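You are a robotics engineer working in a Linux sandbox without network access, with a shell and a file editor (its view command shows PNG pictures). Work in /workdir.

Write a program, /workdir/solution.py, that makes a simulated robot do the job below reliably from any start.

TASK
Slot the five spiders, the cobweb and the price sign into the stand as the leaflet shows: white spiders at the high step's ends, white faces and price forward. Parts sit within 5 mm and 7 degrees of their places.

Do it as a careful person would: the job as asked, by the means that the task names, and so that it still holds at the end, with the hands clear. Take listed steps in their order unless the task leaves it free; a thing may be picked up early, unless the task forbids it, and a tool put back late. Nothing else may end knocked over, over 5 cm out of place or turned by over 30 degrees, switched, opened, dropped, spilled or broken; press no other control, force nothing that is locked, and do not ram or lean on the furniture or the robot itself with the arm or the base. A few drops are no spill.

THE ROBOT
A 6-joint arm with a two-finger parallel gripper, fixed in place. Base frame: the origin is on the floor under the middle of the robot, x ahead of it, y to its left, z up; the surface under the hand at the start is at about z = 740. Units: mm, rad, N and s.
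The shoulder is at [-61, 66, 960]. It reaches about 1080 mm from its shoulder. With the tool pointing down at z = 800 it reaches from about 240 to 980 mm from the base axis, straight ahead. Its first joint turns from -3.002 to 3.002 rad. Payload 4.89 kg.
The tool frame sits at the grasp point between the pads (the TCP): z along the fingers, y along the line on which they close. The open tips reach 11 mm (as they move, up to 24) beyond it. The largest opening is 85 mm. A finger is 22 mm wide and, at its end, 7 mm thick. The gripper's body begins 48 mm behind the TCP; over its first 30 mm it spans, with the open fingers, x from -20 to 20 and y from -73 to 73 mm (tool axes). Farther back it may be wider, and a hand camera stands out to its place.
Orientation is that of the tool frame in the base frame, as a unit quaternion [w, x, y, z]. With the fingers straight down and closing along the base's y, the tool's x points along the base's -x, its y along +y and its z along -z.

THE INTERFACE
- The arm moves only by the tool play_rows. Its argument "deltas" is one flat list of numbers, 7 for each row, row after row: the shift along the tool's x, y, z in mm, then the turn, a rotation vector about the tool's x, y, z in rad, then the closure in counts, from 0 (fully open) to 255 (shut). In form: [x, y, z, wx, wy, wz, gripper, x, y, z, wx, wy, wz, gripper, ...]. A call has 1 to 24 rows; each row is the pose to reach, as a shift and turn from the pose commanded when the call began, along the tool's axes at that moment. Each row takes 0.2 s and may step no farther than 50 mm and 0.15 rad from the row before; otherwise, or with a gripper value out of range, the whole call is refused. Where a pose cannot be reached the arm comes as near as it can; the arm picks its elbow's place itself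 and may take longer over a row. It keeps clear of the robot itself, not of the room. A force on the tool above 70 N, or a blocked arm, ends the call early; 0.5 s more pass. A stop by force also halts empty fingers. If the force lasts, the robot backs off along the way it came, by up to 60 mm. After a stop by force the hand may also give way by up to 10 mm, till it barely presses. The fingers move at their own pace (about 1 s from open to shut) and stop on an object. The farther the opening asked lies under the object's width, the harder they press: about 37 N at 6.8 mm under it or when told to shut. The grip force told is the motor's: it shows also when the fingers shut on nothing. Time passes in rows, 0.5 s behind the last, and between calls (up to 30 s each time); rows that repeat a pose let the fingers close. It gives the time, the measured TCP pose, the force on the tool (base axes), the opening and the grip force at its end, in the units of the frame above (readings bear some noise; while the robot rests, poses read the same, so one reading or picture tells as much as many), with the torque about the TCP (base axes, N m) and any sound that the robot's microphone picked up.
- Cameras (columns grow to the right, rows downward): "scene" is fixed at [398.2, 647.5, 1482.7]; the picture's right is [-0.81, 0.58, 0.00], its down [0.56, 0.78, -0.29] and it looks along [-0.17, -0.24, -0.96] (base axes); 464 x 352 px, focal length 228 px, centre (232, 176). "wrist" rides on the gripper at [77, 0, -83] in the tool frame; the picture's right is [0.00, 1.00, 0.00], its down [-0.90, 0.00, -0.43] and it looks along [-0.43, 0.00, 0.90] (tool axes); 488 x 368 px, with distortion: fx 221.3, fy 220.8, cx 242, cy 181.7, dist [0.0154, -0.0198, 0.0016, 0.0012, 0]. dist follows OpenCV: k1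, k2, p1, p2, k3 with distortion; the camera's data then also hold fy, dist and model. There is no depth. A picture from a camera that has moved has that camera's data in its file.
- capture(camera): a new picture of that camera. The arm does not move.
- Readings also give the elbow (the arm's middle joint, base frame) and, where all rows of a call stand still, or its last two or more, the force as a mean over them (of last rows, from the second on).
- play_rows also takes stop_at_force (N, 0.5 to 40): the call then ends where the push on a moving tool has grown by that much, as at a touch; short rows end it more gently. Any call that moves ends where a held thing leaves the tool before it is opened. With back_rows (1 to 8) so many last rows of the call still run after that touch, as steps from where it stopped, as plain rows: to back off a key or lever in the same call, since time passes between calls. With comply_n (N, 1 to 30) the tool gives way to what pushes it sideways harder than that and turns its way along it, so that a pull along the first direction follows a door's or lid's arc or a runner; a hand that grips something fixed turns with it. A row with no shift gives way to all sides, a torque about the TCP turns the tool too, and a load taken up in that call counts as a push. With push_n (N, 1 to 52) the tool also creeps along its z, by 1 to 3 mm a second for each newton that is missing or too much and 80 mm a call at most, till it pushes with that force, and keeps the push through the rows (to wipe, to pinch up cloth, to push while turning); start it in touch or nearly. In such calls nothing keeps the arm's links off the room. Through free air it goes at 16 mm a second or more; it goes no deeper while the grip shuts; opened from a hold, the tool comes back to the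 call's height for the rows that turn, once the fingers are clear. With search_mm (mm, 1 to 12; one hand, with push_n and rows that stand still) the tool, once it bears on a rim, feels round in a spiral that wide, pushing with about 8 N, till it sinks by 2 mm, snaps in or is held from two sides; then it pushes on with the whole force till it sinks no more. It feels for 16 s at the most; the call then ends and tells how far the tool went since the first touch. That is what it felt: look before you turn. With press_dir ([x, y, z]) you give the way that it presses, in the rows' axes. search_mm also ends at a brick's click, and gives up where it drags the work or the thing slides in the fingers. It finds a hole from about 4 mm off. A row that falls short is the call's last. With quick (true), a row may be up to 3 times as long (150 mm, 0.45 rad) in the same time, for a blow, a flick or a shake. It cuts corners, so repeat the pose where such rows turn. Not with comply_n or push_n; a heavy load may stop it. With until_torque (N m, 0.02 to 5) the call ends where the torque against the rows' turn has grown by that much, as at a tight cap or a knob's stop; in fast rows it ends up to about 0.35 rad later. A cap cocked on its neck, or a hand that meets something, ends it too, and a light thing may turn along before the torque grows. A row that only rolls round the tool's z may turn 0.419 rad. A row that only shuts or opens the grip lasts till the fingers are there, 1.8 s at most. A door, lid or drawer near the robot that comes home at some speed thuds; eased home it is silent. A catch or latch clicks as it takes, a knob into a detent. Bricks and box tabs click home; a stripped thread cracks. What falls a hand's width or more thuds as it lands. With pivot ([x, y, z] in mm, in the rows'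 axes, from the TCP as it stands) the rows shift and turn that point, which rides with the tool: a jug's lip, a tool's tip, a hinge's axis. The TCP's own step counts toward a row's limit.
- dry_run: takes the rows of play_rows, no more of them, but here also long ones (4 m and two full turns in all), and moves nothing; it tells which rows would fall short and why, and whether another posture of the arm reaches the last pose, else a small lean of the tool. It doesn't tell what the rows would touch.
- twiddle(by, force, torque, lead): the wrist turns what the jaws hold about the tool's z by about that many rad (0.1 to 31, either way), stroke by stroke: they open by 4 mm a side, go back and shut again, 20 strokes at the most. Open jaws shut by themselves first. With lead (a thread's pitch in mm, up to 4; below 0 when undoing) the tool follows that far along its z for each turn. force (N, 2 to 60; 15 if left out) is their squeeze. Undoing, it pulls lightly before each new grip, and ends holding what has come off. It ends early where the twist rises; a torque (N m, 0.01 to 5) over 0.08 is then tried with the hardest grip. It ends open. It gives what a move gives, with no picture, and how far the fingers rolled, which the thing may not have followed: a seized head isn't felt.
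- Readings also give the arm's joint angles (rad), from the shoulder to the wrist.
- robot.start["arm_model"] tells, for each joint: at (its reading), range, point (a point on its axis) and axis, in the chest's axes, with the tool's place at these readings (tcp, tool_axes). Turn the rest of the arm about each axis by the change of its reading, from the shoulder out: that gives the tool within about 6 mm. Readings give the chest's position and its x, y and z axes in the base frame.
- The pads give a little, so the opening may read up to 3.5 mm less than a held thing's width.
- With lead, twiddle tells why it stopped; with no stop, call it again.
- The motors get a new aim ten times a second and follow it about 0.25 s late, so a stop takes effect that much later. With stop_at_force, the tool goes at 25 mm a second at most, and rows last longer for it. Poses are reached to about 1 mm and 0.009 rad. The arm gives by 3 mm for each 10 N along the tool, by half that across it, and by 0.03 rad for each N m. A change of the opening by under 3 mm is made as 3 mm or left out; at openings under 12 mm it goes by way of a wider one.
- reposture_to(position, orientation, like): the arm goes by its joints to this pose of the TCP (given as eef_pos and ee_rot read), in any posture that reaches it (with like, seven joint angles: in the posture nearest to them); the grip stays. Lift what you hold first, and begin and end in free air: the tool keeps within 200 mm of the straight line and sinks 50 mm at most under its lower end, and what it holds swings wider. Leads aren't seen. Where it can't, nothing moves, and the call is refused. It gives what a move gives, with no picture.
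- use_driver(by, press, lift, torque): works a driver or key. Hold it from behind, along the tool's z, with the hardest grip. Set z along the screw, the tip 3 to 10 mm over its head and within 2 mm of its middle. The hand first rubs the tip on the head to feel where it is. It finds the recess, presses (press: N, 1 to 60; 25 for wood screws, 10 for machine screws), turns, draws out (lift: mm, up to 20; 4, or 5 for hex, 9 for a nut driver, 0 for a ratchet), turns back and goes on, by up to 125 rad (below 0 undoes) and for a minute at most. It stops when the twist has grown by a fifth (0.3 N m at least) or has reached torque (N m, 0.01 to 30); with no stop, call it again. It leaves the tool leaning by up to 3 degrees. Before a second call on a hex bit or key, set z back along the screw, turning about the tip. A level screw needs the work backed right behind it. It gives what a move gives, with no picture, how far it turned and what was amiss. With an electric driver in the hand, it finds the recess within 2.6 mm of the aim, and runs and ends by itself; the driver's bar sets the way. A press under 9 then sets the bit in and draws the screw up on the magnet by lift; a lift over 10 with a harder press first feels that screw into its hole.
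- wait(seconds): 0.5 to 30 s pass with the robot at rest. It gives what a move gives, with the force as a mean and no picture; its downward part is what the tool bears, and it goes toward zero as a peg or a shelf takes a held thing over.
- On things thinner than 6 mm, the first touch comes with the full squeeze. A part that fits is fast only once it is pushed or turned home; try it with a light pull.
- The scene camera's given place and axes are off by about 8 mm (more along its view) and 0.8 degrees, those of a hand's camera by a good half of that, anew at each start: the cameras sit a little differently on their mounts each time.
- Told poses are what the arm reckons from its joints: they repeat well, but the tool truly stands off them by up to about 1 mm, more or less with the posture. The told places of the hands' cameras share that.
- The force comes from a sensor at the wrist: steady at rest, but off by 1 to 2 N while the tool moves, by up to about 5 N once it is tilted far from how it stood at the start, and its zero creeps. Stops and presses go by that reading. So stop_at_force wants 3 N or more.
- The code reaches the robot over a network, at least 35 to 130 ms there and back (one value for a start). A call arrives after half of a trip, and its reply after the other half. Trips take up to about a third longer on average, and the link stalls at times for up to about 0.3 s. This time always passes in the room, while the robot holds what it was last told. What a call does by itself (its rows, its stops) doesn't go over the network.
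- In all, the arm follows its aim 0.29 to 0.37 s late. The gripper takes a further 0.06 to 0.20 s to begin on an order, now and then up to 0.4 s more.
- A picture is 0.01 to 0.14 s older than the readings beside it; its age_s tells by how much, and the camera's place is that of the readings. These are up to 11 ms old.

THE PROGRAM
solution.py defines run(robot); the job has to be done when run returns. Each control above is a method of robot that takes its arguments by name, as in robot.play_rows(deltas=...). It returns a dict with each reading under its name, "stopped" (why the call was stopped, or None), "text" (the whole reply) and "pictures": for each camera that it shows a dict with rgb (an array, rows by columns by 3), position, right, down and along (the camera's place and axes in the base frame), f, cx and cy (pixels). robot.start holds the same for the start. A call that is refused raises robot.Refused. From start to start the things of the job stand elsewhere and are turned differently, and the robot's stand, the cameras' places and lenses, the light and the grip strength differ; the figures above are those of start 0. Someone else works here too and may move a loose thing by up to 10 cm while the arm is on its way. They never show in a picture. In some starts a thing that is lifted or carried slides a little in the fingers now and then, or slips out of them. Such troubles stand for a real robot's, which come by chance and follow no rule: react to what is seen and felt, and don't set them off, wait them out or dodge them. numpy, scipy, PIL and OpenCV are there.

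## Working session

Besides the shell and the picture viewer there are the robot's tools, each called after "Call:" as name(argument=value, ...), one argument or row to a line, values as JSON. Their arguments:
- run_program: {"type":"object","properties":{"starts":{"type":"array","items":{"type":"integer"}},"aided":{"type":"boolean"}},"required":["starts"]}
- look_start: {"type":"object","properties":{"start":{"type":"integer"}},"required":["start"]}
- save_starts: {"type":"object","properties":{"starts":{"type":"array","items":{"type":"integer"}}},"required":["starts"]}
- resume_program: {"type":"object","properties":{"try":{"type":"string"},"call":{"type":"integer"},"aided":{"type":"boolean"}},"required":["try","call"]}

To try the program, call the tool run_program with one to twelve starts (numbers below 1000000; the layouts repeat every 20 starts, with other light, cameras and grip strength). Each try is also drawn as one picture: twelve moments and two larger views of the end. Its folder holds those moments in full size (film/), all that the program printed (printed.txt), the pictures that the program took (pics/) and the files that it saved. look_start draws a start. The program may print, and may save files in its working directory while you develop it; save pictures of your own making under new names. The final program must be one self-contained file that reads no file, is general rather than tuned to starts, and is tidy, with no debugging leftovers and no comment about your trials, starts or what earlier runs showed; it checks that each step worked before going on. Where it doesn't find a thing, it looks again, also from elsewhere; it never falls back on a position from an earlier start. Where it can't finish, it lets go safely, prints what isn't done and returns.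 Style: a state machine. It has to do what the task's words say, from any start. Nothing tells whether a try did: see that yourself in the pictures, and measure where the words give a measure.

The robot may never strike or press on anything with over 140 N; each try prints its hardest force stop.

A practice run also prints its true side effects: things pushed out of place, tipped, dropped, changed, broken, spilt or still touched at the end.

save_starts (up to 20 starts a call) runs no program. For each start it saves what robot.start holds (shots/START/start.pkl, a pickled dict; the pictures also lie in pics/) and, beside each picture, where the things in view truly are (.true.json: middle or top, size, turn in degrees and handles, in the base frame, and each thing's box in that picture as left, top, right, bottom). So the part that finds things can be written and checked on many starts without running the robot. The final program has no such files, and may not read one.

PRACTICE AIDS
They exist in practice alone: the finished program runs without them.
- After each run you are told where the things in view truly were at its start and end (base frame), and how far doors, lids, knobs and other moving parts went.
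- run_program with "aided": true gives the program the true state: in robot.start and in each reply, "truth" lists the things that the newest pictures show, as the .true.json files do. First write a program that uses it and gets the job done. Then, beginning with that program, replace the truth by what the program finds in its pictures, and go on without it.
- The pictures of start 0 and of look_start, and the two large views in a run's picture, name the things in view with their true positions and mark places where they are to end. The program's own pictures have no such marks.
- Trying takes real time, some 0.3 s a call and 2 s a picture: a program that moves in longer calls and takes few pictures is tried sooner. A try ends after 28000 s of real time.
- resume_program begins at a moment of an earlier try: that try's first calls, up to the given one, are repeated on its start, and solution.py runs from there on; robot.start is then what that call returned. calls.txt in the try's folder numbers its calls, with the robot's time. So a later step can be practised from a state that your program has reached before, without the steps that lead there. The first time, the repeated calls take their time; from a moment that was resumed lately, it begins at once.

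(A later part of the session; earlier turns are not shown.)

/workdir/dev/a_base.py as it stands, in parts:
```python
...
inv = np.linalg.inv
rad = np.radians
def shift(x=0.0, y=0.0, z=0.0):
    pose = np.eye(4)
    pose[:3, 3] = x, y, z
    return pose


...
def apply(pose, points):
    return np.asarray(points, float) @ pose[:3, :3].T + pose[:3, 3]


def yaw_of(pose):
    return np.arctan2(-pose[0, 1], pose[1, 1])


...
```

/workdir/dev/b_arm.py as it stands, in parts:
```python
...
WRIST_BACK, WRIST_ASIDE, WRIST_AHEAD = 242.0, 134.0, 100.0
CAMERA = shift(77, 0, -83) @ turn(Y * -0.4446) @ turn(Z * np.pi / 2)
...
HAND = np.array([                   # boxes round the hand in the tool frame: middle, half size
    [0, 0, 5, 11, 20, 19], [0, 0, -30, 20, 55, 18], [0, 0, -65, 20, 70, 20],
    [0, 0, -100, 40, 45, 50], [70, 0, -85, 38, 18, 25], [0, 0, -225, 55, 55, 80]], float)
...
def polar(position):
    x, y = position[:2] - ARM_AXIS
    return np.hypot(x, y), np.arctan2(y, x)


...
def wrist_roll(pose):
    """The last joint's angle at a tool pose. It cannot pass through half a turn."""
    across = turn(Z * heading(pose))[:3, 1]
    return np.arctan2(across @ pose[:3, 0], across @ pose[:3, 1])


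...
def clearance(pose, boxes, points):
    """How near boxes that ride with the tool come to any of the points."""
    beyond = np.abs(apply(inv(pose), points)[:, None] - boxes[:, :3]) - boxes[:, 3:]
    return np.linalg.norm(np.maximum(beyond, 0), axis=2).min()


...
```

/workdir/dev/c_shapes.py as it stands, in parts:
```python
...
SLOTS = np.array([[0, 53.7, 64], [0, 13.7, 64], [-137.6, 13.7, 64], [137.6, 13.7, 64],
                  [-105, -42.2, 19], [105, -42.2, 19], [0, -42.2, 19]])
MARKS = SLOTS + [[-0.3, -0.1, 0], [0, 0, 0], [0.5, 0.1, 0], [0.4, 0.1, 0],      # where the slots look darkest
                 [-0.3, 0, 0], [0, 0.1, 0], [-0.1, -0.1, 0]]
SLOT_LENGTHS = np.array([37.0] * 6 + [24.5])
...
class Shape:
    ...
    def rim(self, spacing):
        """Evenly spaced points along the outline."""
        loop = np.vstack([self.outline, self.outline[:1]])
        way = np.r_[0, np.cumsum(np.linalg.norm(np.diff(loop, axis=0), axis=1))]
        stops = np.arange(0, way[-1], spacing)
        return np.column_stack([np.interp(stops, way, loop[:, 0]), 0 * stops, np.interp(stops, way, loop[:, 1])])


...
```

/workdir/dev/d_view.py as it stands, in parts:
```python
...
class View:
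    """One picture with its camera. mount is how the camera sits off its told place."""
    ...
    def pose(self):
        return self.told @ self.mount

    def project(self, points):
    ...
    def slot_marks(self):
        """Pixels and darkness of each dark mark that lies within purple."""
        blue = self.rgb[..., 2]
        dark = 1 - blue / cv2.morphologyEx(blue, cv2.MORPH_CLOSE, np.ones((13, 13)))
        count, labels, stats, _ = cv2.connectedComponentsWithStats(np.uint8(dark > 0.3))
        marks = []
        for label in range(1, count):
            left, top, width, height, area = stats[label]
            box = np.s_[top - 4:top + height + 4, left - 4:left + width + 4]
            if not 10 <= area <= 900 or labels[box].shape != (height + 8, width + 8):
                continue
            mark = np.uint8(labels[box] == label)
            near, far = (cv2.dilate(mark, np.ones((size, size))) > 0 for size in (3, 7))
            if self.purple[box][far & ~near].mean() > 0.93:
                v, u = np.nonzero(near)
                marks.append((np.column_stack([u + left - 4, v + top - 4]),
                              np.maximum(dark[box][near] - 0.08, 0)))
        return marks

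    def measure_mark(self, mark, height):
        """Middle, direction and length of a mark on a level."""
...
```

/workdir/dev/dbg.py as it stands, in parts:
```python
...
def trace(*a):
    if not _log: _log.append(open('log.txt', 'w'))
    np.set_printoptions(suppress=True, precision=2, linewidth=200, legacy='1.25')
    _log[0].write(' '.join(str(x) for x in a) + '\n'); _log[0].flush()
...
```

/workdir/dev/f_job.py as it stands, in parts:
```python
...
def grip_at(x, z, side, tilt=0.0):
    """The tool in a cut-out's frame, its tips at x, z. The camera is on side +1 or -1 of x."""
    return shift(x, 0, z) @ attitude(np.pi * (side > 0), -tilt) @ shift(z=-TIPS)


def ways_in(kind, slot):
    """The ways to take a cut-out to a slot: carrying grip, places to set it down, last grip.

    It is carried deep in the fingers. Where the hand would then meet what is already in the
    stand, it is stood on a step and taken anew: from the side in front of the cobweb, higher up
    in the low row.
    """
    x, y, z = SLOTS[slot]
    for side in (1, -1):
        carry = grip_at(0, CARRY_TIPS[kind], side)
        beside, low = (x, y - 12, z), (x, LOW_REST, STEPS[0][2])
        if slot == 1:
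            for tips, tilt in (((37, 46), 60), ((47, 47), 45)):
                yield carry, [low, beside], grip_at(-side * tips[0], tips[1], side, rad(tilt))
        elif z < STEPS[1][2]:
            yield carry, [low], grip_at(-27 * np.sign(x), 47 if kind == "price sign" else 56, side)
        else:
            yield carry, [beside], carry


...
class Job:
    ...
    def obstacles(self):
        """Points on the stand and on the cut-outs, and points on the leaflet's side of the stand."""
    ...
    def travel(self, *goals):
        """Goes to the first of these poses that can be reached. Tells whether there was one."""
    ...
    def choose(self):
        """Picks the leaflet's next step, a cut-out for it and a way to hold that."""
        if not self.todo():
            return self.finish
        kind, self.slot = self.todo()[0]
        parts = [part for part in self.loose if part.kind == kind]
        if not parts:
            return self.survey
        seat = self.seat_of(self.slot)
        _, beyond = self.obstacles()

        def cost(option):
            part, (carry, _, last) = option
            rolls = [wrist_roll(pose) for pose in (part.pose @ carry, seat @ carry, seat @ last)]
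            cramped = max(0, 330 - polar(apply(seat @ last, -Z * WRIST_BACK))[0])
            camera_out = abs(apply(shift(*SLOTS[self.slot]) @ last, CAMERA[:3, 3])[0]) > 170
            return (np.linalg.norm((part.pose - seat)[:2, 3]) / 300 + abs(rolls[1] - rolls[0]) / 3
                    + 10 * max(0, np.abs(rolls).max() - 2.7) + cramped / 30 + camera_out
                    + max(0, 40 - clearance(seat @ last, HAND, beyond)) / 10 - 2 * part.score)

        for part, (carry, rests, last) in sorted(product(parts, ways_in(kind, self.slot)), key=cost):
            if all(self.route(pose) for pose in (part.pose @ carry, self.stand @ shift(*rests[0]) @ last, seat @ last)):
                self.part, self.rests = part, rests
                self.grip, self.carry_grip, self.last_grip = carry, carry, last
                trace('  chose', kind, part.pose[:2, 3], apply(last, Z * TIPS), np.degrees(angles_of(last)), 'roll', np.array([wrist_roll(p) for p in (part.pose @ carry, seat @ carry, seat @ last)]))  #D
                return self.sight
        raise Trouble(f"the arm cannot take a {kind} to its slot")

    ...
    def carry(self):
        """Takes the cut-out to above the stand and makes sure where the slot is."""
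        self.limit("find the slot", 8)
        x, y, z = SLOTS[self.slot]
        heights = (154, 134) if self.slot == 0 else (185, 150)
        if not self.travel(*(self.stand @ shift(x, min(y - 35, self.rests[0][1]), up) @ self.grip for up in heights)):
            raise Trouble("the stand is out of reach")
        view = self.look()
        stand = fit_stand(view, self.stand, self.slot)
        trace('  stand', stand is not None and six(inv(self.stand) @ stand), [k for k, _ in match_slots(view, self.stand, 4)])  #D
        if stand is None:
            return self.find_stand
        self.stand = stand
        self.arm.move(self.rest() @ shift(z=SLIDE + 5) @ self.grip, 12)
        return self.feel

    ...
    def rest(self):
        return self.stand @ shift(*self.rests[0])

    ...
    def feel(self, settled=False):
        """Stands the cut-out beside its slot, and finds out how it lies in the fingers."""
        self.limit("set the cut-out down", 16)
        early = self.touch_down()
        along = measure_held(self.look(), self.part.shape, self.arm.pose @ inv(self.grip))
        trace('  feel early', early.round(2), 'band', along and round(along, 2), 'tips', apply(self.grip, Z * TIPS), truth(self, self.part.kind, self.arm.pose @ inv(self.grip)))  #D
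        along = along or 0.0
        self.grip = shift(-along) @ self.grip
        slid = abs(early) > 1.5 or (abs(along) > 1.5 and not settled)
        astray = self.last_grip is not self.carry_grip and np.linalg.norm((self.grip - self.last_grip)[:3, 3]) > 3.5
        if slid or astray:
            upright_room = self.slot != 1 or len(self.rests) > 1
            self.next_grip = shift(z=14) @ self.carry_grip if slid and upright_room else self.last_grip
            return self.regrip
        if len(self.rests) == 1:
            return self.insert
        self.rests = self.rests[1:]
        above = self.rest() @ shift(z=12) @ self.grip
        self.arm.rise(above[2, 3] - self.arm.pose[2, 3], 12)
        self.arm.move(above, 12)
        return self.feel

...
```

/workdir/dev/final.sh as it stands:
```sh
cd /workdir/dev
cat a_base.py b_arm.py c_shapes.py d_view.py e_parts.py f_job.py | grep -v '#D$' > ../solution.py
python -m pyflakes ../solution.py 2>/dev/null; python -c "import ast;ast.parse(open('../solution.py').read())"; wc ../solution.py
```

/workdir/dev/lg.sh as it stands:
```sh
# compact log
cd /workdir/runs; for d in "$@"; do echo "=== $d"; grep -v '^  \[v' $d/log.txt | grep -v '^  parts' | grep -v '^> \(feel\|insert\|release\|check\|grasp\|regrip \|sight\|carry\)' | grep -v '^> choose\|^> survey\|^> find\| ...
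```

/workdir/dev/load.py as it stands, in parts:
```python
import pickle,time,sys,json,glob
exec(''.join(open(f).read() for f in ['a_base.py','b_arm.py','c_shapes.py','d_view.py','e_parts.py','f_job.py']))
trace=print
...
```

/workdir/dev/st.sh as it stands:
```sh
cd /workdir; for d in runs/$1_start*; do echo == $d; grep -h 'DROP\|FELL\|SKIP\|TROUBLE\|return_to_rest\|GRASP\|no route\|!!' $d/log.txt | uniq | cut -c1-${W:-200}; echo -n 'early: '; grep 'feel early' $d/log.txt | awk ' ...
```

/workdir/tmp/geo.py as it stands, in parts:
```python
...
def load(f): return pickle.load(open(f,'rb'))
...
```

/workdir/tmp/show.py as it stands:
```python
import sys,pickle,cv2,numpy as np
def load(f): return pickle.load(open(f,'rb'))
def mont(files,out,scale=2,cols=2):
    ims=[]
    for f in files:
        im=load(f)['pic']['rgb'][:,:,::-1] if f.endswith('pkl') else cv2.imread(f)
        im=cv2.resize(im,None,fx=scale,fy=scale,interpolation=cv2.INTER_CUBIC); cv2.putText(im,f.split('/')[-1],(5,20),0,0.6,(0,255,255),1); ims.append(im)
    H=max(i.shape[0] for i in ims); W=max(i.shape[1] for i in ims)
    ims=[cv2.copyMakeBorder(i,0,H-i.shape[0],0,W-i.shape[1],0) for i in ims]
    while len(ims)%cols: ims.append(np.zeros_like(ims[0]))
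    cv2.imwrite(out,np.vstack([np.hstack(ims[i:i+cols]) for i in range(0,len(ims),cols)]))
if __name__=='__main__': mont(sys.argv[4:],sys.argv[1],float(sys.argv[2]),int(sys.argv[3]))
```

Call:
run_program(
  starts=[11,0,16,2],
  aided=true,
)

```text
start 11: the program ran to its end; ended at 573 s after 354 calls; force stops 0; side effects: none; picture: runs/024_start11/film.png
truly, at the start (base frame, mm): stepped display stand middle [561.0, 499.0, 772.0], turned -39.0 degrees; brown display spider middle [212.0, 619.0, 803.0], turned -28.0 degrees; brown display spider middle [742.0, 184.0, 803.0], turned -39.0 degrees; brown display spider middle [818.0, 278.0, 803.0], turned -39.0 degrees; white display spider middle [240.0, 672.0, 803.0], turned -28.0 degrees; white display spider middle [780.0, 231.0, 803.0], turned -39.0 degrees; cobweb cutout middle [267.0, 723.0, 836.0], turned -28.0 degrees; price sign middle [705.0, 138.0, 782.0], turned -39.0 degrees; spider and cobweb board middle [226.0, 645.0, 751.0], turned -28.0 degrees
truly, at the end (base frame, mm): stepped display stand middle [561.0, 499.0, 772.0], turned -39.0 degrees; brown display spider middle [569.0, 510.0, 844.0], turned -39.0 degrees; brown display spider middle [452.0, 532.0, 799.0], turned -39.0 degrees; brown display spider middle [616.0, 400.0, 799.0], turned -39.0 degrees; white display spider middle [462.0, 596.0, 844.0], turned -39.0 degrees; white display spider middle [677.0, 424.0, 844.0], turned -39.0 degrees; cobweb cutout middle [594.0, 541.0, 877.0], turned -39.0 degrees; price sign middle [534.0, 466.0, 778.0], turned -39.0 degrees; spider and price board middle [761.0, 207.0, 751.0], turned -40.0 degrees; spider leaflet middle [774.0, 677.0, 873.0], turned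 -63.0 degrees; spider and cobweb board middle [225.0, 644.0, 751.0], turned -29.0 degrees
All seven cut-outs are in their slots.

start 0: the program ran to its end; ended at 773 s after 513 calls; force stops 0; side effects: none; picture: runs/024_start0/film.png
truly, at the start (base frame, mm): stepped display stand middle [332.0, 474.0, 772.0], turned 124.0 degrees; brown display spider middle [18.0, 661.0, 803.0], turned -40.0 degrees; brown display spider middle [517.0, 192.0, 803.0], turned -54.0 degrees; brown display spider middle [614.0, 262.0, 803.0], turned -54.0 degrees; white display spider middle [56.0, 707.0, 803.0], turned -40.0 degrees; white display spider middle [565.0, 227.0, 803.0], turned -54.0 degrees; cobweb cutout middle [93.0, 751.0, 836.0], turned -40.0 degrees; price sign middle [468.0, 157.0, 782.0], turned -54.0 degrees; spider and cobweb board middle [37.0, 684.0, 751.0], turned -40.0 degrees
truly, at the end (base frame, mm): stepped display stand middle [332.0, 474.0, 772.0], turned 124.0 degrees; brown display spider middle [309.0, 585.0, 799.0], turned 124.0 degrees; brown display spider middle [348.0, 476.0, 801.0], turned 139.0 degrees; brown display spider middle [426.0, 410.0, 799.0], turned 124.0 degrees; white display spider middle [244.0, 581.0, 844.0], turned 124.0 degrees; white display spider middle [396.0, 351.0, 844.0], turned 124.0 degrees; cobweb cutout middle [287.0, 444.0, 877.0], turned 124.0 degrees; price sign middle [468.0, 155.0, 782.0], turned -54.0 degrees; spider and price board middle [540.0, 209.0, 751.0], turned -54.0 degrees; folded orange t-shirt middle [717.0, 32.0, 771.0], turned -44.0 degrees; folded orange t-shirt middle [722.0, 42.0, 750.0], turned -46.0 degrees; orange t-shirt middle [749.0,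 380.0, 772.0], its own corners (two of the hem, then the upper outer ends) [[696.0, 321.0, 741.0], [741.0, 378.0, 741.0], [853.0, 345.0, 741.0], [656.0, 396.0, 741.0]], the middle of its top edge [824.0, 423.0, 745.0], 21% lying open
regrip: it slipped out of the fingers
find_stand: too many tries to find the stand
find_stand: too many tries to find the stand
find_stand: too many tries to find the stand
find_stand: the stand was not found
Not done: no price sign is in slot 7.

start 16: the program ran to its end; ended at 494 s after 333 calls; force stops 0; side effects: none; picture: runs/024_start16/film.png
truly, at the start (base frame, mm): stepped display stand middle [313.0, 383.0, 772.0], turned -36.0 degrees; brown display spider middle [52.0, 608.0, 803.0], turned -48.0 degrees; brown display spider middle [513.0, 141.0, 803.0], turned -48.0 degrees; brown display spider middle [602.0, 220.0, 803.0], turned -48.0 degrees; white display spider middle [97.0, 648.0, 803.0], turned -48.0 degrees; white display spider middle [557.0, 180.0, 803.0], turned -48.0 degrees; cobweb cutout middle [140.0, 687.0, 836.0], turned -48.0 degrees; price sign middle [468.0, 101.0, 782.0], turned -48.0 degrees; spider leaflet middle [486.0, 591.0, 873.0], turned -53.0 degrees; spider and price board middle [535.0, 160.0, 751.0], turned -48.0 degrees; spider and cobweb board middle [75.0, 628.0, 751.0], turned -48.0 degrees
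truly, at the end (base frame, mm): stepped display stand middle [313.0, 383.0, 772.0], turned -36.0 degrees; brown display spider middle [204.0, 412.0, 799.0], turned -37.0 degrees; brown display spider middle [321.0, 395.0, 844.0], turned -36.0 degrees; brown display spider middle [372.0, 287.0, 799.0], turned -36.0 degrees; white display spider middle [210.0, 477.0, 844.0], turned -36.0 degrees; white display spider middle [432.0, 313.0, 844.0], turned -37.0 degrees; cobweb cutout middle [347.0, 429.0, 877.0], turned -36.0 degrees; price sign middle [288.0, 349.0, 778.0], turned -37.0 degrees; spider and price board middle [536.0, 162.0, 751.0], turned -48.0 degrees; spider leaflet middle [486.0, 591.0, 873.0], turned -53.0 degrees; spider and cobweb board middle [75.0, 629.0, 751.0], turned -48.0 degrees
All seven cut-outs are in their slots.

start 2: the program ran to its end; ended at 1637 s after 949 calls; force stops 0; side effects: none; picture: runs/024_start2/film.png
truly, at the start (base frame, mm): stepped display stand middle [395.0, 618.0, 772.0], turned -34.0 degrees; brown display spider middle [116.0, 786.0, 803.0], turned -42.0 degrees; brown display spider middle [605.0, 314.0, 803.0], turned -45.0 degrees; brown display spider middle [690.0, 399.0, 803.0], turned -45.0 degrees; white display spider middle [156.0, 831.0, 803.0], turned -42.0 degrees; white display spider middle [647.0, 357.0, 803.0], turned -45.0 degrees; cobweb cutout middle [194.0, 874.0, 836.0], turned -42.0 degrees; price sign middle [563.0, 272.0, 782.0], turned -45.0 degrees; spider and price board middle [626.0, 336.0, 751.0], turned -45.0 degrees; folded orange t-shirt middle [788.0, 173.0, 771.0], turned -44.0 degrees; folded orange t-shirt middle [792.0, 183.0, 750.0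], turned -46.0 degrees
truly, at the end (base frame, mm): stepped display stand middle [395.0, 618.0, 772.0], turned -34.0 degrees; brown display spider middle [137.0, 809.0, 798.0], turned -42.0 degrees; brown display spider middle [605.0, 314.0, 803.0], turned -45.0 degrees; brown display spider middle [690.0, 399.0, 803.0], turned -45.0 degrees; white display spider middle [157.0, 833.0, 803.0], turned -42.0 degrees; white display spider middle [289.0, 707.0, 844.0], turned -34.0 degrees; cobweb cutout middle [427.0, 665.0, 877.0], turned -34.0 degrees; price sign middle [563.0, 272.0, 782.0], turned -45.0 degrees; spider and cobweb board middle [136.0, 809.0, 751.0], turned -42.0 degrees; dust cap middle [53.0, 986.0, 760.0], turned -45.0 degrees; focus lens middle [99.0, 1032.0, 763.0], turned -45.0 degrees; air nozzle middle [145.0, 1078.0, 775.0], turned -45.0 degrees; spacer ring middle [4.0, 1036.0, 764.0], turned -45.0 degrees; lens parts board middle [74.0, 1057.0, 751.0], turned -45.0 degrees; seal ring middle [50.0, 1082.0, 763.0], turned -45.0 degrees; lens tube middle [95.0, 1128.0, 775.0], turned -45.0 degrees
carry: it slipped out of the fingers
survey: too many tries to find the cut-outs
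survey: too many tries to find the cut-outs
survey: too many tries to find the cut-outs
survey: too many tries to find the cut-outs
Not done: no white spider is in slot 4.
Not done: no brown spider is in slot 5.
Not done: no brown spider is in slot 6.
Not done: no price sign is in slot 7.
```

```bash
cd /workdir; sh dev/st.sh 024; W=220 sh dev/lg.sh 024_start0 | head -50
```

```text
== runs/024_start0
DROP brown spider regrip 218.6 moved [-182.66  283.52   37.47]
  FELL [([349.0, 476.0, 801.0], 139.0, 53, [743.0, 859.0])] from [516.34 192.06 753.46] -54.04613001296332
SKIP
TROUBLE find_stand too many tries to find the stand
  no route [array([-272.25,  459.1 , 1042.01]), array([-288.87,  482.07, 1007.97]), array([-257.08,  438.14, 1018.62]), array([-304.36,  503.47,  973.89])]
TROUBLE find_stand the stand was not found
early: 0 9 -0 0 13 0 11 -0 3 -0 -0 0 -0 picks 22 pecks 5 placed 5
== runs/024_start11
early: 0 0 -0 0 6 0 -0 13 -0 -0 4 -0 -0 -0 0 picks 7 pecks 11 placed 7
== runs/024_start16
> return_to_rest 6 t 460.5 call 308
early: 0 0 0 -0 -0 42 -0 4 0 0 0 -0 -0 0 0 picks 7 pecks 9 placed 7
== runs/024_start2
DROP brown spider carry 170.6 moved [ -0.32  -0.17 135.9 ]
  FELL [([137.0, 809.0, 798.0], -42.0, 50, [760.0, 837.0])] from [116.89 785.87 753.59] -41.814985634013276
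SKIP
TROUBLE survey too many tries to find the cut-outs
early: 14 0 -0 picks 3 pecks 2 placed 2
=== 024_start0
cal 5 19 0.13 [3.165209097496343, 1.0160717999059874, 11.24833397423605, -0.009757949146477452, 0.0002804217932875841, -0.0021851271482299663, 331.6422116607645, 473.72894511880355, 740.4554434418709, 2.1618806919614095]
 chose cobweb [ 92.31 750.49] [ 0. 0. 98.] [180. -0. 0.] roll [-1.09 1.81 1.81]
 sight 0.87 [ 0.13 2.35 0. 2.02 -0. 0. ] T [ 0.1 1.4 -0.5] yaw 0.2 tilt 92 h 165.0
 stand [ 0.19 0.05 0. 0. 0. -0.1 ] [0, 6, 4]
 feel early 0.1 band -1.01 tips [-0.33 0. 98.55] T [-0. -0.5 -0.6] yaw 0.3 
 peck [-0. 0.] [ 0.62 0.08 -0.9 ] [-0.53 -0.25 0.4 ]
 push [ -0.11 -0.23 -10. ] [-0.56 -0.83 2.7 ]
 seated 0 0.65 [ 0.45 0. -0.37 -0.02 0. 0. ] True T [-0.1 -0.1 -0.7] yaw 0.2 
 chose brown spider [515.84 191.67] [47. 0. 47.] [ -0. -45. 0.] roll [ 1.07 -1.35 -0.81]
 sight 0.94 [-0.03 0.63 -0. -0.01 0. 0.19] T [0.4 0.5 0. ] yaw 0.0 
 stand [-0.07 -0.3 0. 0. 0. 0.04] [4, 6, 1, 3]
 feel early 9.2 band 0.18 tips [-0.23 0. 34.05] T [ 0.1 -0.4 -0.1] yaw 0.4 
 feel early -0.1 band 0.03 tips [-0.49 0. 38.14] T [-0.2 0.4 0. ] yaw 0.5 
 feel early 0.05 band None tips [47.01 0. 47.16] T [-0.1 -0.3 0. ] yaw 0.2 
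 feel early 12.52 band None tips [47.01 0. 59.68] T [ 5.5 -6.6 -17.7] yaw 5.3 tilt 83 h 103.0
DROP brown spider regrip 218.6 moved [-182.66 283.52 37.47]
> search 1 t 218.6 call 122
 FELL [([349.0, 476.0, 801.0], 139.0, 53, [743.0, 859.0])] from [516.34 192.06 753.46] -54.04613001296332
SKIP
 chose white spider [564.58 226.54] [ 0. 0. 24.] [180. -0. 0.] roll [-2.02 1.51 1.51]
 sight 0.88 [-0.07 -0.19 -0. 0.28 0. -0.01] T [0.5 1.9 0. ] yaw 0.3 
 stand [-0.24 0.01 0. 0. 0. -0.03] [4, 2]
 feel early 0.1 band None tips [-0.35 0. 24.35] T [ 0.3 -0.1 0. ] yaw 0.2 
 peck [0. 0.] [ 0.19 -0.37 -3.2 ] [ 0.17 -0.83 -0.1 ]
 push [ -0.46 -0.31 -10.1 ] [ 0.96 -3.77 3.5 ]
 seated 2 0.91 [ 0.32 0. 1.62 0.49 -0.22 -0. ] True T [-0.4 -0.9 -0.2] yaw 0.2 
 chose white spider [ 55.49 706.5 ] [ 0. 0. 24.] [-0. -0. 0.] roll [ 2.08 -1.12 -1.12]
 sight 0.91 [-0.12 -0.23 -0. -0.15 0. -0.11] T [0.2 0.8 0. ] yaw 0.1 
 stand False []
 stand False []
 stand False []
 stand False []
TROUBLE find_stand too many tries to find the stand
> back_off 3 t 375.4 call 223
 stand False []
 stand False []
 stand False []
 stand False []
TROUBLE find_stand too many tries to find the stand
> back_off 3 t 417.2 call 255
 stand False []
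 stand False []
 stand False []
 stand False []
TROUBLE find_stand too many tries to find the stand
> back_off 3 t 467.1 call 295
 stand False []
 stand False []
 stand False []
```

```bash
cd /workdir; W=220 sh dev/lg.sh 024_start2 | head -40; grep -n 'parts' runs/024_start2/log.txt | head -12 | cut -c1-330 | sed 's/array//g; s/np.float64//g'
```

```text
=== 024_start2
cal 5 28 0.14 [0.7470049920610524, -1.1056881526666205, -8.905585905186722, 0.00865028432429952, -0.0006288555145838075, -0.0035627613829476044, 395.69603626345565, 617.3535063513727, 740.593627686774, -0.595493838001886
 chose cobweb [195.12 873.68] [ 0. 0. 98.] [180. -0. 0.] roll [-1.15 -1.66 -1.66]
 sight 0.83 [-0.09 1.94 -0. 1.93 -0. -0.19] T [-1. 0.3 -0.6] yaw -0.3 tilt 92 h 165.0
 stand [ 0.06 0.06 0. 0. 0. -0.03] [3, 5, 6, 0, 4]
 feel early 13.7 band -0.73 tips [ -0.57 0. 112.71] T [-1.5 -0.2 -0.6] yaw 0.1 
 feel early 0.1 band 0.34 tips [ -0.34 0. 111.91] T [ 0.1 -0.3 -0.6] yaw 0.1 
 peck [-0. 0.] [-0.6 0.31 -4.3 ] [-0.05 -0.28 0.5 ]
 push [-0.09 0.19 -9.8 ] [-0.14 0.03 2.8 ]
 seated 0 0.77 [ 0.19 -0.02 0.7 -1.42 0.01 0. ] True T [-0.9 3.2 -0.8] yaw 0.2 tilt 88 h 165.0
 chose brown spider [116.76 785.58] [-47. 0. 47.] [180. -45. 0.] roll [-1.09 -1.66 -1.25]
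 sight 0.94 [-0.1 0.3 -0. 0.39 0. -0.31] T [-0.7 -0.2 -0.1] yaw -0.2 
DROP brown spider carry 170.6 moved [ -0.32 -0.17 135.9 ]
> search 1 t 170.6 call 98
 FELL [([137.0, 809.0, 798.0], -42.0, 50, [760.0, 837.0])] from [116.89 785.87 753.59] -41.814985634013276
SKIP
 chose white spider [156.35 830.01] [ 0. 0. 24.] [180. -0. 0.] roll [-1.12 -1.47 -1.47]
 sight 0.31 [ 3.66 -5.89 -0.01 2.25 0.01 -0.13] T [-5.2 10.5 -0.5] yaw -0.4 tilt 88 h 99.0
 dry row 17 (row 17: joint 3 at its end (1 is at the shoulder); short by 11.0 mm and 0.0 rad; no clear post [ 175. 876. 1041.]
 dry row 20 (row 20: joint 3 at its end (1 is at the shoulder); short by 11.0 mm and 0.0 rad; no clear post [ 175. 876. 1041.]
 dry row 23 (row 23: joint 3 at its end (1 is at the shoulder); short by 11.0 mm and 0.0 rad; no clear post [ 175. 876. 1041.]
 dry row 23 (row 23: joint 3 at its end (1 is at the shoulder); short by 11.0 mm and 0.0 rad; no clear post [ 175. 876. 1041.]
 dry row 23 (row 23: joint 3 at its end (1 is at the shoulder); short by 11.0 mm and 0.0 rad; no clear post [ 175. 876. 1041.]
 dry row 24 (row 24: joint 3 at its end (1 is at the shoulder); short by 13.0 mm and 0.0 rad; no clear post [ 175. 876. 1041.]
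 dry row 20 (row 20: joint 3 at its end (1 is at the shoulder); short by 92.0 mm and 0.0 rad; no clear post [215. 929. 999.]
 dry row 17 (row 17: joint 3 at its end (1 is at the shoulder); short by 92.0 mm and 0.0 rad; no clear post [215. 929. 999.]
 dry row 23 (row 23: joint 3 at its end (1 is at the shoulder); short by 92.0 mm and 0.0 rad; no clear post [215. 929. 999.]
 dry row 24 (row 24: joint 3 at its end (1 is at the shoulder); short by 95.0 mm and 0.0 rad; no clear post [215. 929. 999.]
 dry row 24 (row 24: joint 3 at its end (1 is at the shoulder); short by 95.0 mm and 0.0 rad; no clear post [215. 929. 999.]
 dry row 23 (row 23: joint 3 at its end (1 is at the shoulder); short by 92.0 mm and 0.0 rad; no clear post [215. 929. 999.]
 chose white spider [647.69 355.69] [ 0. 0. 24.] [180. -0. 0.] roll [-2.01 -1.47 -1.47]
 sight 0.89 [-0.57 0.03 -0. 0.08 0. -0.04] T [-0.8 0.5 -0.1] yaw -0.2 
 stand [0.2 0.01 0. 0. 0. 0.03] [6, 4, 2]
 feel early -0.0 band -0.02 tips [-0.77 0. 23.81] T [-0.7 -0.5 -0.1] yaw -0.3 
 peck [ 0. -0.] [-0.67 0.15 -3.5 ] [-1.24 -0.48 0.2 ]
 push [-0.57 0.28 -9.9 ] [-4.35 -0.17 4.3 ]
 seated 2 0.9 [-0.7 0. 0.56 0.37 0. 0. ] True T [-1.3 0.6 -0.3] yaw 0.1 
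 dry row 18 (row 18: joint 3 at its end (1 is at the shoulder); short by 15.0 mm and 0.0 rad; no clear post [ 175. 876. 1041.]
 dry row 21 (row 21: joint 3 at its end (1 is at the shoulder); short by 15.0 mm and 0.0 rad; no clear post [ 175. 876. 1041.]
 dry row 23 (row 23: joint 3 at its end (1 is at the shoulder); short by 15.0 mm and 0.0 rad; no clear post [ 175. 876. 1041.]
12:  parts [('whi', ([648., 356.]), -45, 0.89), ('bro', ([690., 398.]), -45, 0.92), ('bro', ([606., 313.]), -45, 0.71)]
14:  parts [('whi', ([156., 830.]), -41, 0.89), ('whi', ([648., 356.]), -45, 0.89), ('bro', ([690., 398.]), -45, 0.92), ('bro', ([117., 786.]), -42, 0.8), ('cob', ([195., 874.]), -42, 0.73), ('bro', ([606., 313.]), -45, 0.71)]
16:  parts [('whi', ([156., 830.]), -41, 0.89), ('whi', ([648., 356.]), -45, 0.89), ('bro', ([690., 398.]), -45, 0.92), ('bro', ([117., 786.]), -42, 0.8), ('cob', ([195., 874.]), -42, 0.73), ('bro', ([606., 313.]), -45, 0.71)]
18:  parts [('whi', ([156., 830.]), -41, 0.89), ('whi', ([648., 356.]), -45, 0.89), ('bro', ([117., 786.]), -42, 0.92), ('bro', ([690., 398.]), -45, 0.92), ('cob', ([195., 874.]), -42, 0.73), ('bro', ([606., 313.]), -45, 0.71)]
20:  parts [('whi', ([156., 830.]), -41, 0.89), ('whi', ([648., 356.]), -45, 0.89), ('bro', ([117., 786.]), -42, 0.92), ('bro', ([690., 398.]), -45, 0.92), ('pri', ([564., 271.]), -46, 0.9), ('bro', ([606., 313.]), -45, 0.88), ('cob', ([195., 874.]), -42, 0.73)]
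58:  parts [('whi', ([156., 830.]), -41, 0.89), ('whi', ([648., 356.]), -45, 0.89), ('bro', ([690., 398.]), -45, 0.92), ('pri', ([564., 271.]), -46, 0.9), ('bro', ([606., 313.]), -45, 0.88)]
60:  parts [('whi', ([156., 830.]), -41, 0.89), ('whi', ([648., 356.]), -45, 0.89), ('bro', ([690., 398.]), -45, 0.92), ('pri', ([564., 271.]), -46, 0.9), ('bro', ([606., 313.]), -45, 0.88)]
72:  parts [('whi', ([648., 356.]), -45, 0.89), ('bro', ([690., 398.]), -45, 0.92), ('pri', ([564., 271.]), -46, 0.9), ('bro', ([606., 313.]), -45, 0.88)]
74:  parts [('whi', ([648., 356.]), -45, 0.89), ('bro', ([690., 398.]), -45, 0.92), ('pri', ([564., 271.]), -46, 0.9), ('bro', ([606., 313.]), -45, 0.88)]
76:  parts [('whi', ([648., 356.]), -45, 0.89), ('bro', ([690., 398.]), -45, 0.92), ('pri', ([564., 271.]), -46, 0.9), ('bro', ([606., 313.]), -45, 0.88)]
78:  parts [('whi', ([648., 356.]), -45, 0.89), ('bro', ([690., 398.]), -45, 0.92), ('pri', ([564., 271.]), -46, 0.9), ('bro', ([606., 313.]), -45, 0.88)]
80:  parts [('whi', ([648., 356.]), -45, 0.89), ('bro', ([690., 398.]), -45, 0.92), ('pri', ([564., 271.]), -46, 0.9), ('bro', ([606., 313.]), -45, 0.88)]
```

```bash
cd /workdir; grep -n -B1 'band None\|stand False\|FELL' runs/024_start0/log.txt | grep '\[v' | head -8;  grep -n -B2 'FELL' runs/024_start2/log.txt | grep '\[v'; grep -c 'band None' runs/024_*/log.txt runs/022_*/log.txt
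```

```text
63-  [v020]
66-  [v021]
76-  [v025]
90-  [v028]
108-  [v031]
113-  [v033]
119-  [v036]
125-  [v039]
61-  [v020]
62-  [v021]
runs/024_start0/log.txt:5
runs/024_start11/log.txt:3
runs/024_start16/log.txt:2
runs/024_start2/log.txt:0
runs/022_start10/log.txt:3
runs/022_start2/log.txt:0
runs/022_start3/log.txt:2
runs/022_start6/log.txt:2
```

```bash
cd /workdir; python tmp/show.py tmp/m.png 0.9 3 runs/024_start0/v020.pkl runs/024_start0/v028.pkl runs/024_start0/v031.pkl runs/024_start0/v025.pkl runs/024_start2/v020.pkl runs/024_start2/v021.pkl; grep -h 'band None' runs/024_*/log.txt runs/022_*/log.txt | cut -c1-70
```

```text
  feel early 0.05 band None tips [47.01  0.   47.16] T [-0.1 -0.3  0. 
  feel early 12.52 band None tips [47.01  0.   59.68] T [  5.5  -6.6 -
  feel early 0.1 band None tips [-0.35  0.   24.35] T [ 0.3 -0.1  0. ]
  feel early -0.4 band None tips [27.02  0.   56.15] T [-0.1 -0.1  0. 
  feel early -0.13 band None tips [-27.14   0.    56.22] T [-0.6 -0.  
  feel early -0.07 band None tips [-36.95   0.    45.67] T [ 0.8 -0.2 
  feel early 0.23 band None tips [-36.95   0.    45.9 ] T [ 1.2 -0.2 -
  feel early -0.02 band None tips [-26.79   0.    55.72] T [ 0.4 -0.4 
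  feel early 0.12 band None tips [-47.5    0.    46.86] T [ 1.3 -0.2  
  feel early -0.18 band None tips [-47.5    0.    46.68] T [ 0.9 -0.4 
  feel early -0.07 band None tips [-46.56   0.    47.43] T [ 1.4 -0.2 
  feel early -0.13 band None tips [-46.56   0.    47.3 ] T [ 0.5 -0.4 
  feel early -0.14 band None tips [-26.61   0.    56.07] T [ 1.1  0.1 
  feel early 0.19 band None tips [48.55  0.   47.6 ] T [2.  0.9 0.8] y
  feel early 0.38 band None tips [27.41  0.   55.91] T [0.4 0.1 0.8] y
  feel early 0.12 band None tips [-47.36   0.    47.72] T [0.1 0.3 0.9
  feel early -0.31 band None tips [-47.36   0.    47.41] T [-0.2 -0.7 
```

View /workdir/tmp/m.png

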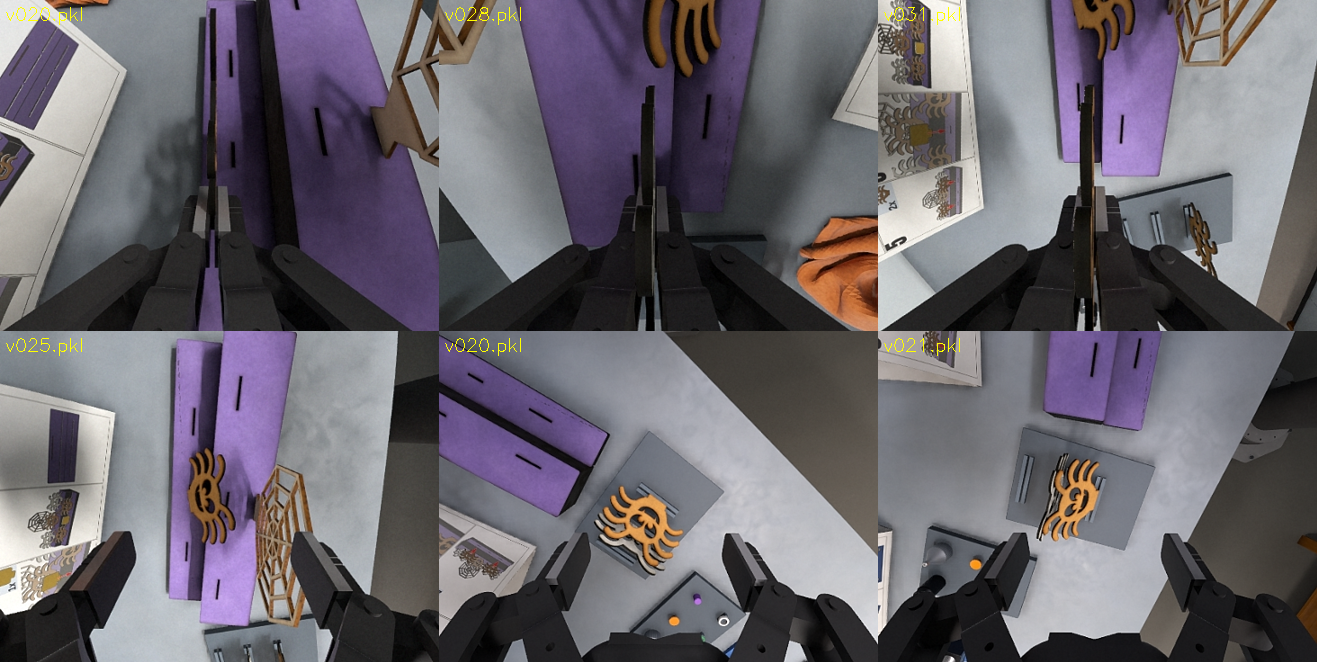

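```bash
cd /workdir/dev; python - <<'E'
exec(open('load.py').read().replace("'f_job.py'","'f_job.py'"))
d=pickle.load(open('../runs/024_start0/v031.pkl','rb'))
v=View(d['pic'],d['mount']); st=d['stand']
print(v.project(apply(st,MARKS)).round())
for m in v.marks:
    mid,di,l=v.measure_mark(m,st[2,3]+64); print(m[0].mean(0),apply(inv(st),mid),np.degrees(di-yaw_of(st)),l)
u=v.project(apply(st,MARKS[3])).astype(int); print(v.rgb[u[1],u[0]-8],v.purple[u[1],u[0]-8],v.red[u[1],u[0]-8],v.blue[u[1],u[0]-8])
# length statistics over all carry pictures
E=[]
for f in glob.glob('../runs/02[24]_*/v*.pkl'):
    d=pickle.load(open(f,'rb'))
    if d['stand'] is None or not d['holding'] or d['tool'][2,3]<900: continue
    v=View(d['pic'],d['mount']); P=apply(d['stand'],MARKS)
    for m in v.marks:
        k=np.linalg.norm(v.project(P)-m[0].mean(0),axis=1).argmin(); mid,di,l=v.measure_mark(m,P[k,2]); e=apply(inv(d['stand']),mid)-MARKS[k]
        if np.linalg.norm(e)<6 and k==d['slot']: E.append([k,l-SLOT_LENGTHS[k],e[0],e[1]])
E=np.array(E)
for k in range(7): print(k,np.sort(E[E[:,0]==k,1]).round(1))
E
```

```text
[[ 326.  -13.]
 [ 279.  -13.]
 [ 283. -139.]
 [ 270.  144.]
 [ 215. -130.]
 [ 222.  108.]
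 [ 218.    2.]]
[174.66 142.   204.82] 1.0 0.2077686 0.36612964
0 [-2.  -1.1 -1.1 -1.1 -1.1 -0.9 -0.9 -0.9 -0.8 -0.3]
1 [-1.8 -1.6 -1.4 -1.4 -1.3 -1.3 -1. ]
2 [-0.5 -0.4 -0.2 -0.2 -0.1 -0.1 -0.1  0. ]
3 [-0.7 -0.6 -0.6 -0.4 -0.4 -0.3 -0.2 -0. ]
4 [-1.7 -1.3 -0.8 -0.6 -0.6 -0.5 -0.2]
5 [-0.5 -0.2 -0.1 -0.1  0.1  0.2  0.3]
6 [-0.6 -0.2 -0.2 -0.1  0.1  0.3]
```

```bash
cd /workdir/dev; python - <<'E'
exec(open('load.py').read())
d=pickle.load(open('../runs/024_start0/v031.pkl','rb'))
v=View(d['pic'],d['mount'])
a=np.clip(v.rgb[115:175,245:300],0,255).astype(np.uint8)[:,:,::-1]; b=np.repeat(np.uint8(v.purple[115:175,245:300]*255)[...,None],3,2)
blue=v.rgb[...,2]; dark = 1 - blue / cv2.morphologyEx(blue, cv2.MORPH_CLOSE, np.ones((13, 13)))
c=np.repeat(np.uint8(np.clip(dark[115:175,245:300],0,1)*255)[...,None],3,2)
cv2.imwrite('../tmp/m.png',cv2.resize(np.hstack([a,b,c]),None,fx=5,fy=5,interpolation=0))
np.set_printoptions(linewidth=200); print(v.rgb[144,262:280].round().T, v.purple[144,262:280], v.red[144,262:280],v.blue[144,262:280],sep='\n')
E
```

```text
[[179. 179. 176. 172. 166. 166. 156.  98.  26.  32. 122. 162. 169. 176. 176. 179. 179. 179.]
 [147. 145. 142. 139. 135. 137. 131.  80.  15.  18. 101. 135. 138. 146. 145. 147. 145. 146.]
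 [209. 209. 205. 196. 190. 186. 169. 106.  31.  39. 134. 182. 196. 206. 207. 210. 208. 210.]]
[1.   1.   1.   0.99 0.92 0.77 0.63 0.78 1.   1.   0.85 0.8  0.93 0.99 1.   1.   1.   1.  ]
[0.2  0.21 0.21 0.21 0.21 0.2  0.19 0.22 0.36 0.34 0.21 0.19 0.19 0.19 0.19 0.2  0.21 0.21]
[0.36 0.36 0.36 0.35 0.33 0.3  0.28 0.31 0.52 0.5  0.32 0.31 0.34 0.35 0.36 0.36 0.36 0.37]
```

View /workdir/tmp/m.png

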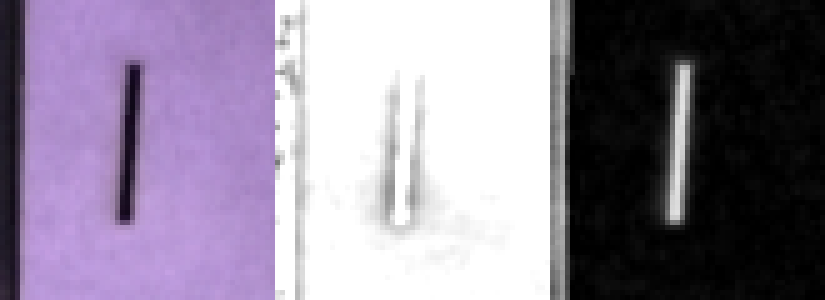

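```bash
cd /workdir/dev; python - <<'E'
def sub(f,a,b):
    s=open(f).read(); assert s.count(a)==1,(f,a,s.count(a)); open(f,'w').write(s.replace(a,b))
sub('d_view.py','if self.purple[box][far & ~near].mean() > 0.93:','if (self.purple[box][far & ~near] > 0.35).mean() > 0.95:')
sub('f_job.py','''            for tips, tilt in (((37, 46), 60), ((47, 47), 45)):
                yield carry, [low, beside], grip_at(-side * tips[0], tips[1], side, rad(tilt))
''','''            for first, (out, up, tilt) in product(((-side * 95, y - 12, z), low), ((35, 30, 60), (45, 32, 45))):
                yield carry, [first, beside], grip_at(-side * out, up, side, rad(tilt))
''')
sub('f_job.py','''        _, beyond = self.obstacles()

        def cost(option):
            part, (carry, _, last) = option
            rolls = [wrist_roll(pose) for pose in (part.pose @ carry, seat @ carry, seat @ last)]
            cramped = max(0, 330 - polar(apply(seat @ last, -Z * WRIST_BACK))[0])
            camera_out = abs(apply(shift(*SLOTS[self.slot]) @ last, CAMERA[:3, 3])[0]) > 170
            return (np.linalg.norm((part.pose - seat)[:2, 3]) / 300 + abs(rolls[1] - rolls[0]) / 3
                    + 10 * max(0, np.abs(rolls).max() - 2.7) + cramped / 30 + camera_out
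                    + max(0, 40 - clearance(seat @ last, HAND, beyond)) / 10 - 2 * part.score)
''','''        around = np.vstack([self.obstacles()[1]] + [apply(part.pose, part.shape.rim(15)) for part in self.loose])

        def cost(option):
            part, (carry, rests, last) = option
            tools = self.stand @ shift(*rests[0]) @ last, seat @ last
            rolls = [wrist_roll(pose) for pose in (part.pose @ carry, seat @ carry, *tools)]
            cramped = max(0, *(330 - polar(apply(tool, -Z * WRIST_BACK))[0] for tool in tools))
            crowded = max(0, *(40 - clearance(tool, HAND, around) for tool in tools))
            camera_out = abs(apply(shift(*SLOTS[self.slot]) @ last, CAMERA[:3, 3])[0]) > 170
            return (np.linalg.norm((part.pose - seat)[:2, 3]) / 300 + abs(rolls[1] - rolls[0]) / 3
                    + 10 * max(0, np.abs(rolls).max() - 2.7) + cramped / 30 + crowded / 10 + camera_out
                    + (rests[-1][2] - rests[0][2]) / 25 - 2 * part.score)
''')
sub('f_job.py','''        x, y, z = SLOTS[self.slot]
        heights = (154, 134) if self.slot == 0 else (185, 150)
        if not self.travel(*(self.stand @ shift(x, min(y - 35, self.rests[0][1]), up) @ self.grip for up in heights)):
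''','''        x, y = self.rests[0][0], min(self.rests[0][1], SLOTS[self.slot, 1] - 35)
        heights = (154, 134) if self.slot == 0 else (185, 150)
        if not self.travel(*(self.stand @ shift(x, y, up) @ self.grip for up in heights)):
''')
sub('f_job.py','rest() @ shift(z=12) @ self.grip','rest() @ shift(z=6) @ self.grip')
sub('f_job.py',"trace('  chose', kind, part.pose[:2, 3],","trace('  chose', kind, part.pose[:2, 3], np.array(rests[0]),")
E
grep -h -B3 FELL ../runs/02[0-4]_*/log.txt | grep -c FELL; for d in ../runs/02[0-4]_*; do awk -v d=$(basename $d) '/\[v/{a=b;b=$1} /FELL/{if($0!~/, (8[6-9]|9[0-4]), /) print d,a,b,substr($0,1,110)}' $d/log.txt; done
```

```text
20
021_start16 [v009] [v010]   FELL [([260.0, 612.0, 741.0], -155.0, 0, [740.0, 743.0])] from [142.81 690.36 753.71] -48.032319243306745
021_start16 [v010] [v011]   FELL [([260.0, 612.0, 741.0], -155.0, 0, [740.0, 743.0])] from [142.81 690.36 753.71] -48.032319243306745
024_start0 [v024] [v025]   FELL [([349.0, 476.0, 801.0], 139.0, 53, [743.0, 859.0])] from [516.34 192.06 753.46] -54.04613001296332
024_start2 [v020] [v021]   FELL [([137.0, 809.0, 798.0], -42.0, 50, [760.0, 837.0])] from [116.89 785.87 753.59] -41.814985634013276
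```

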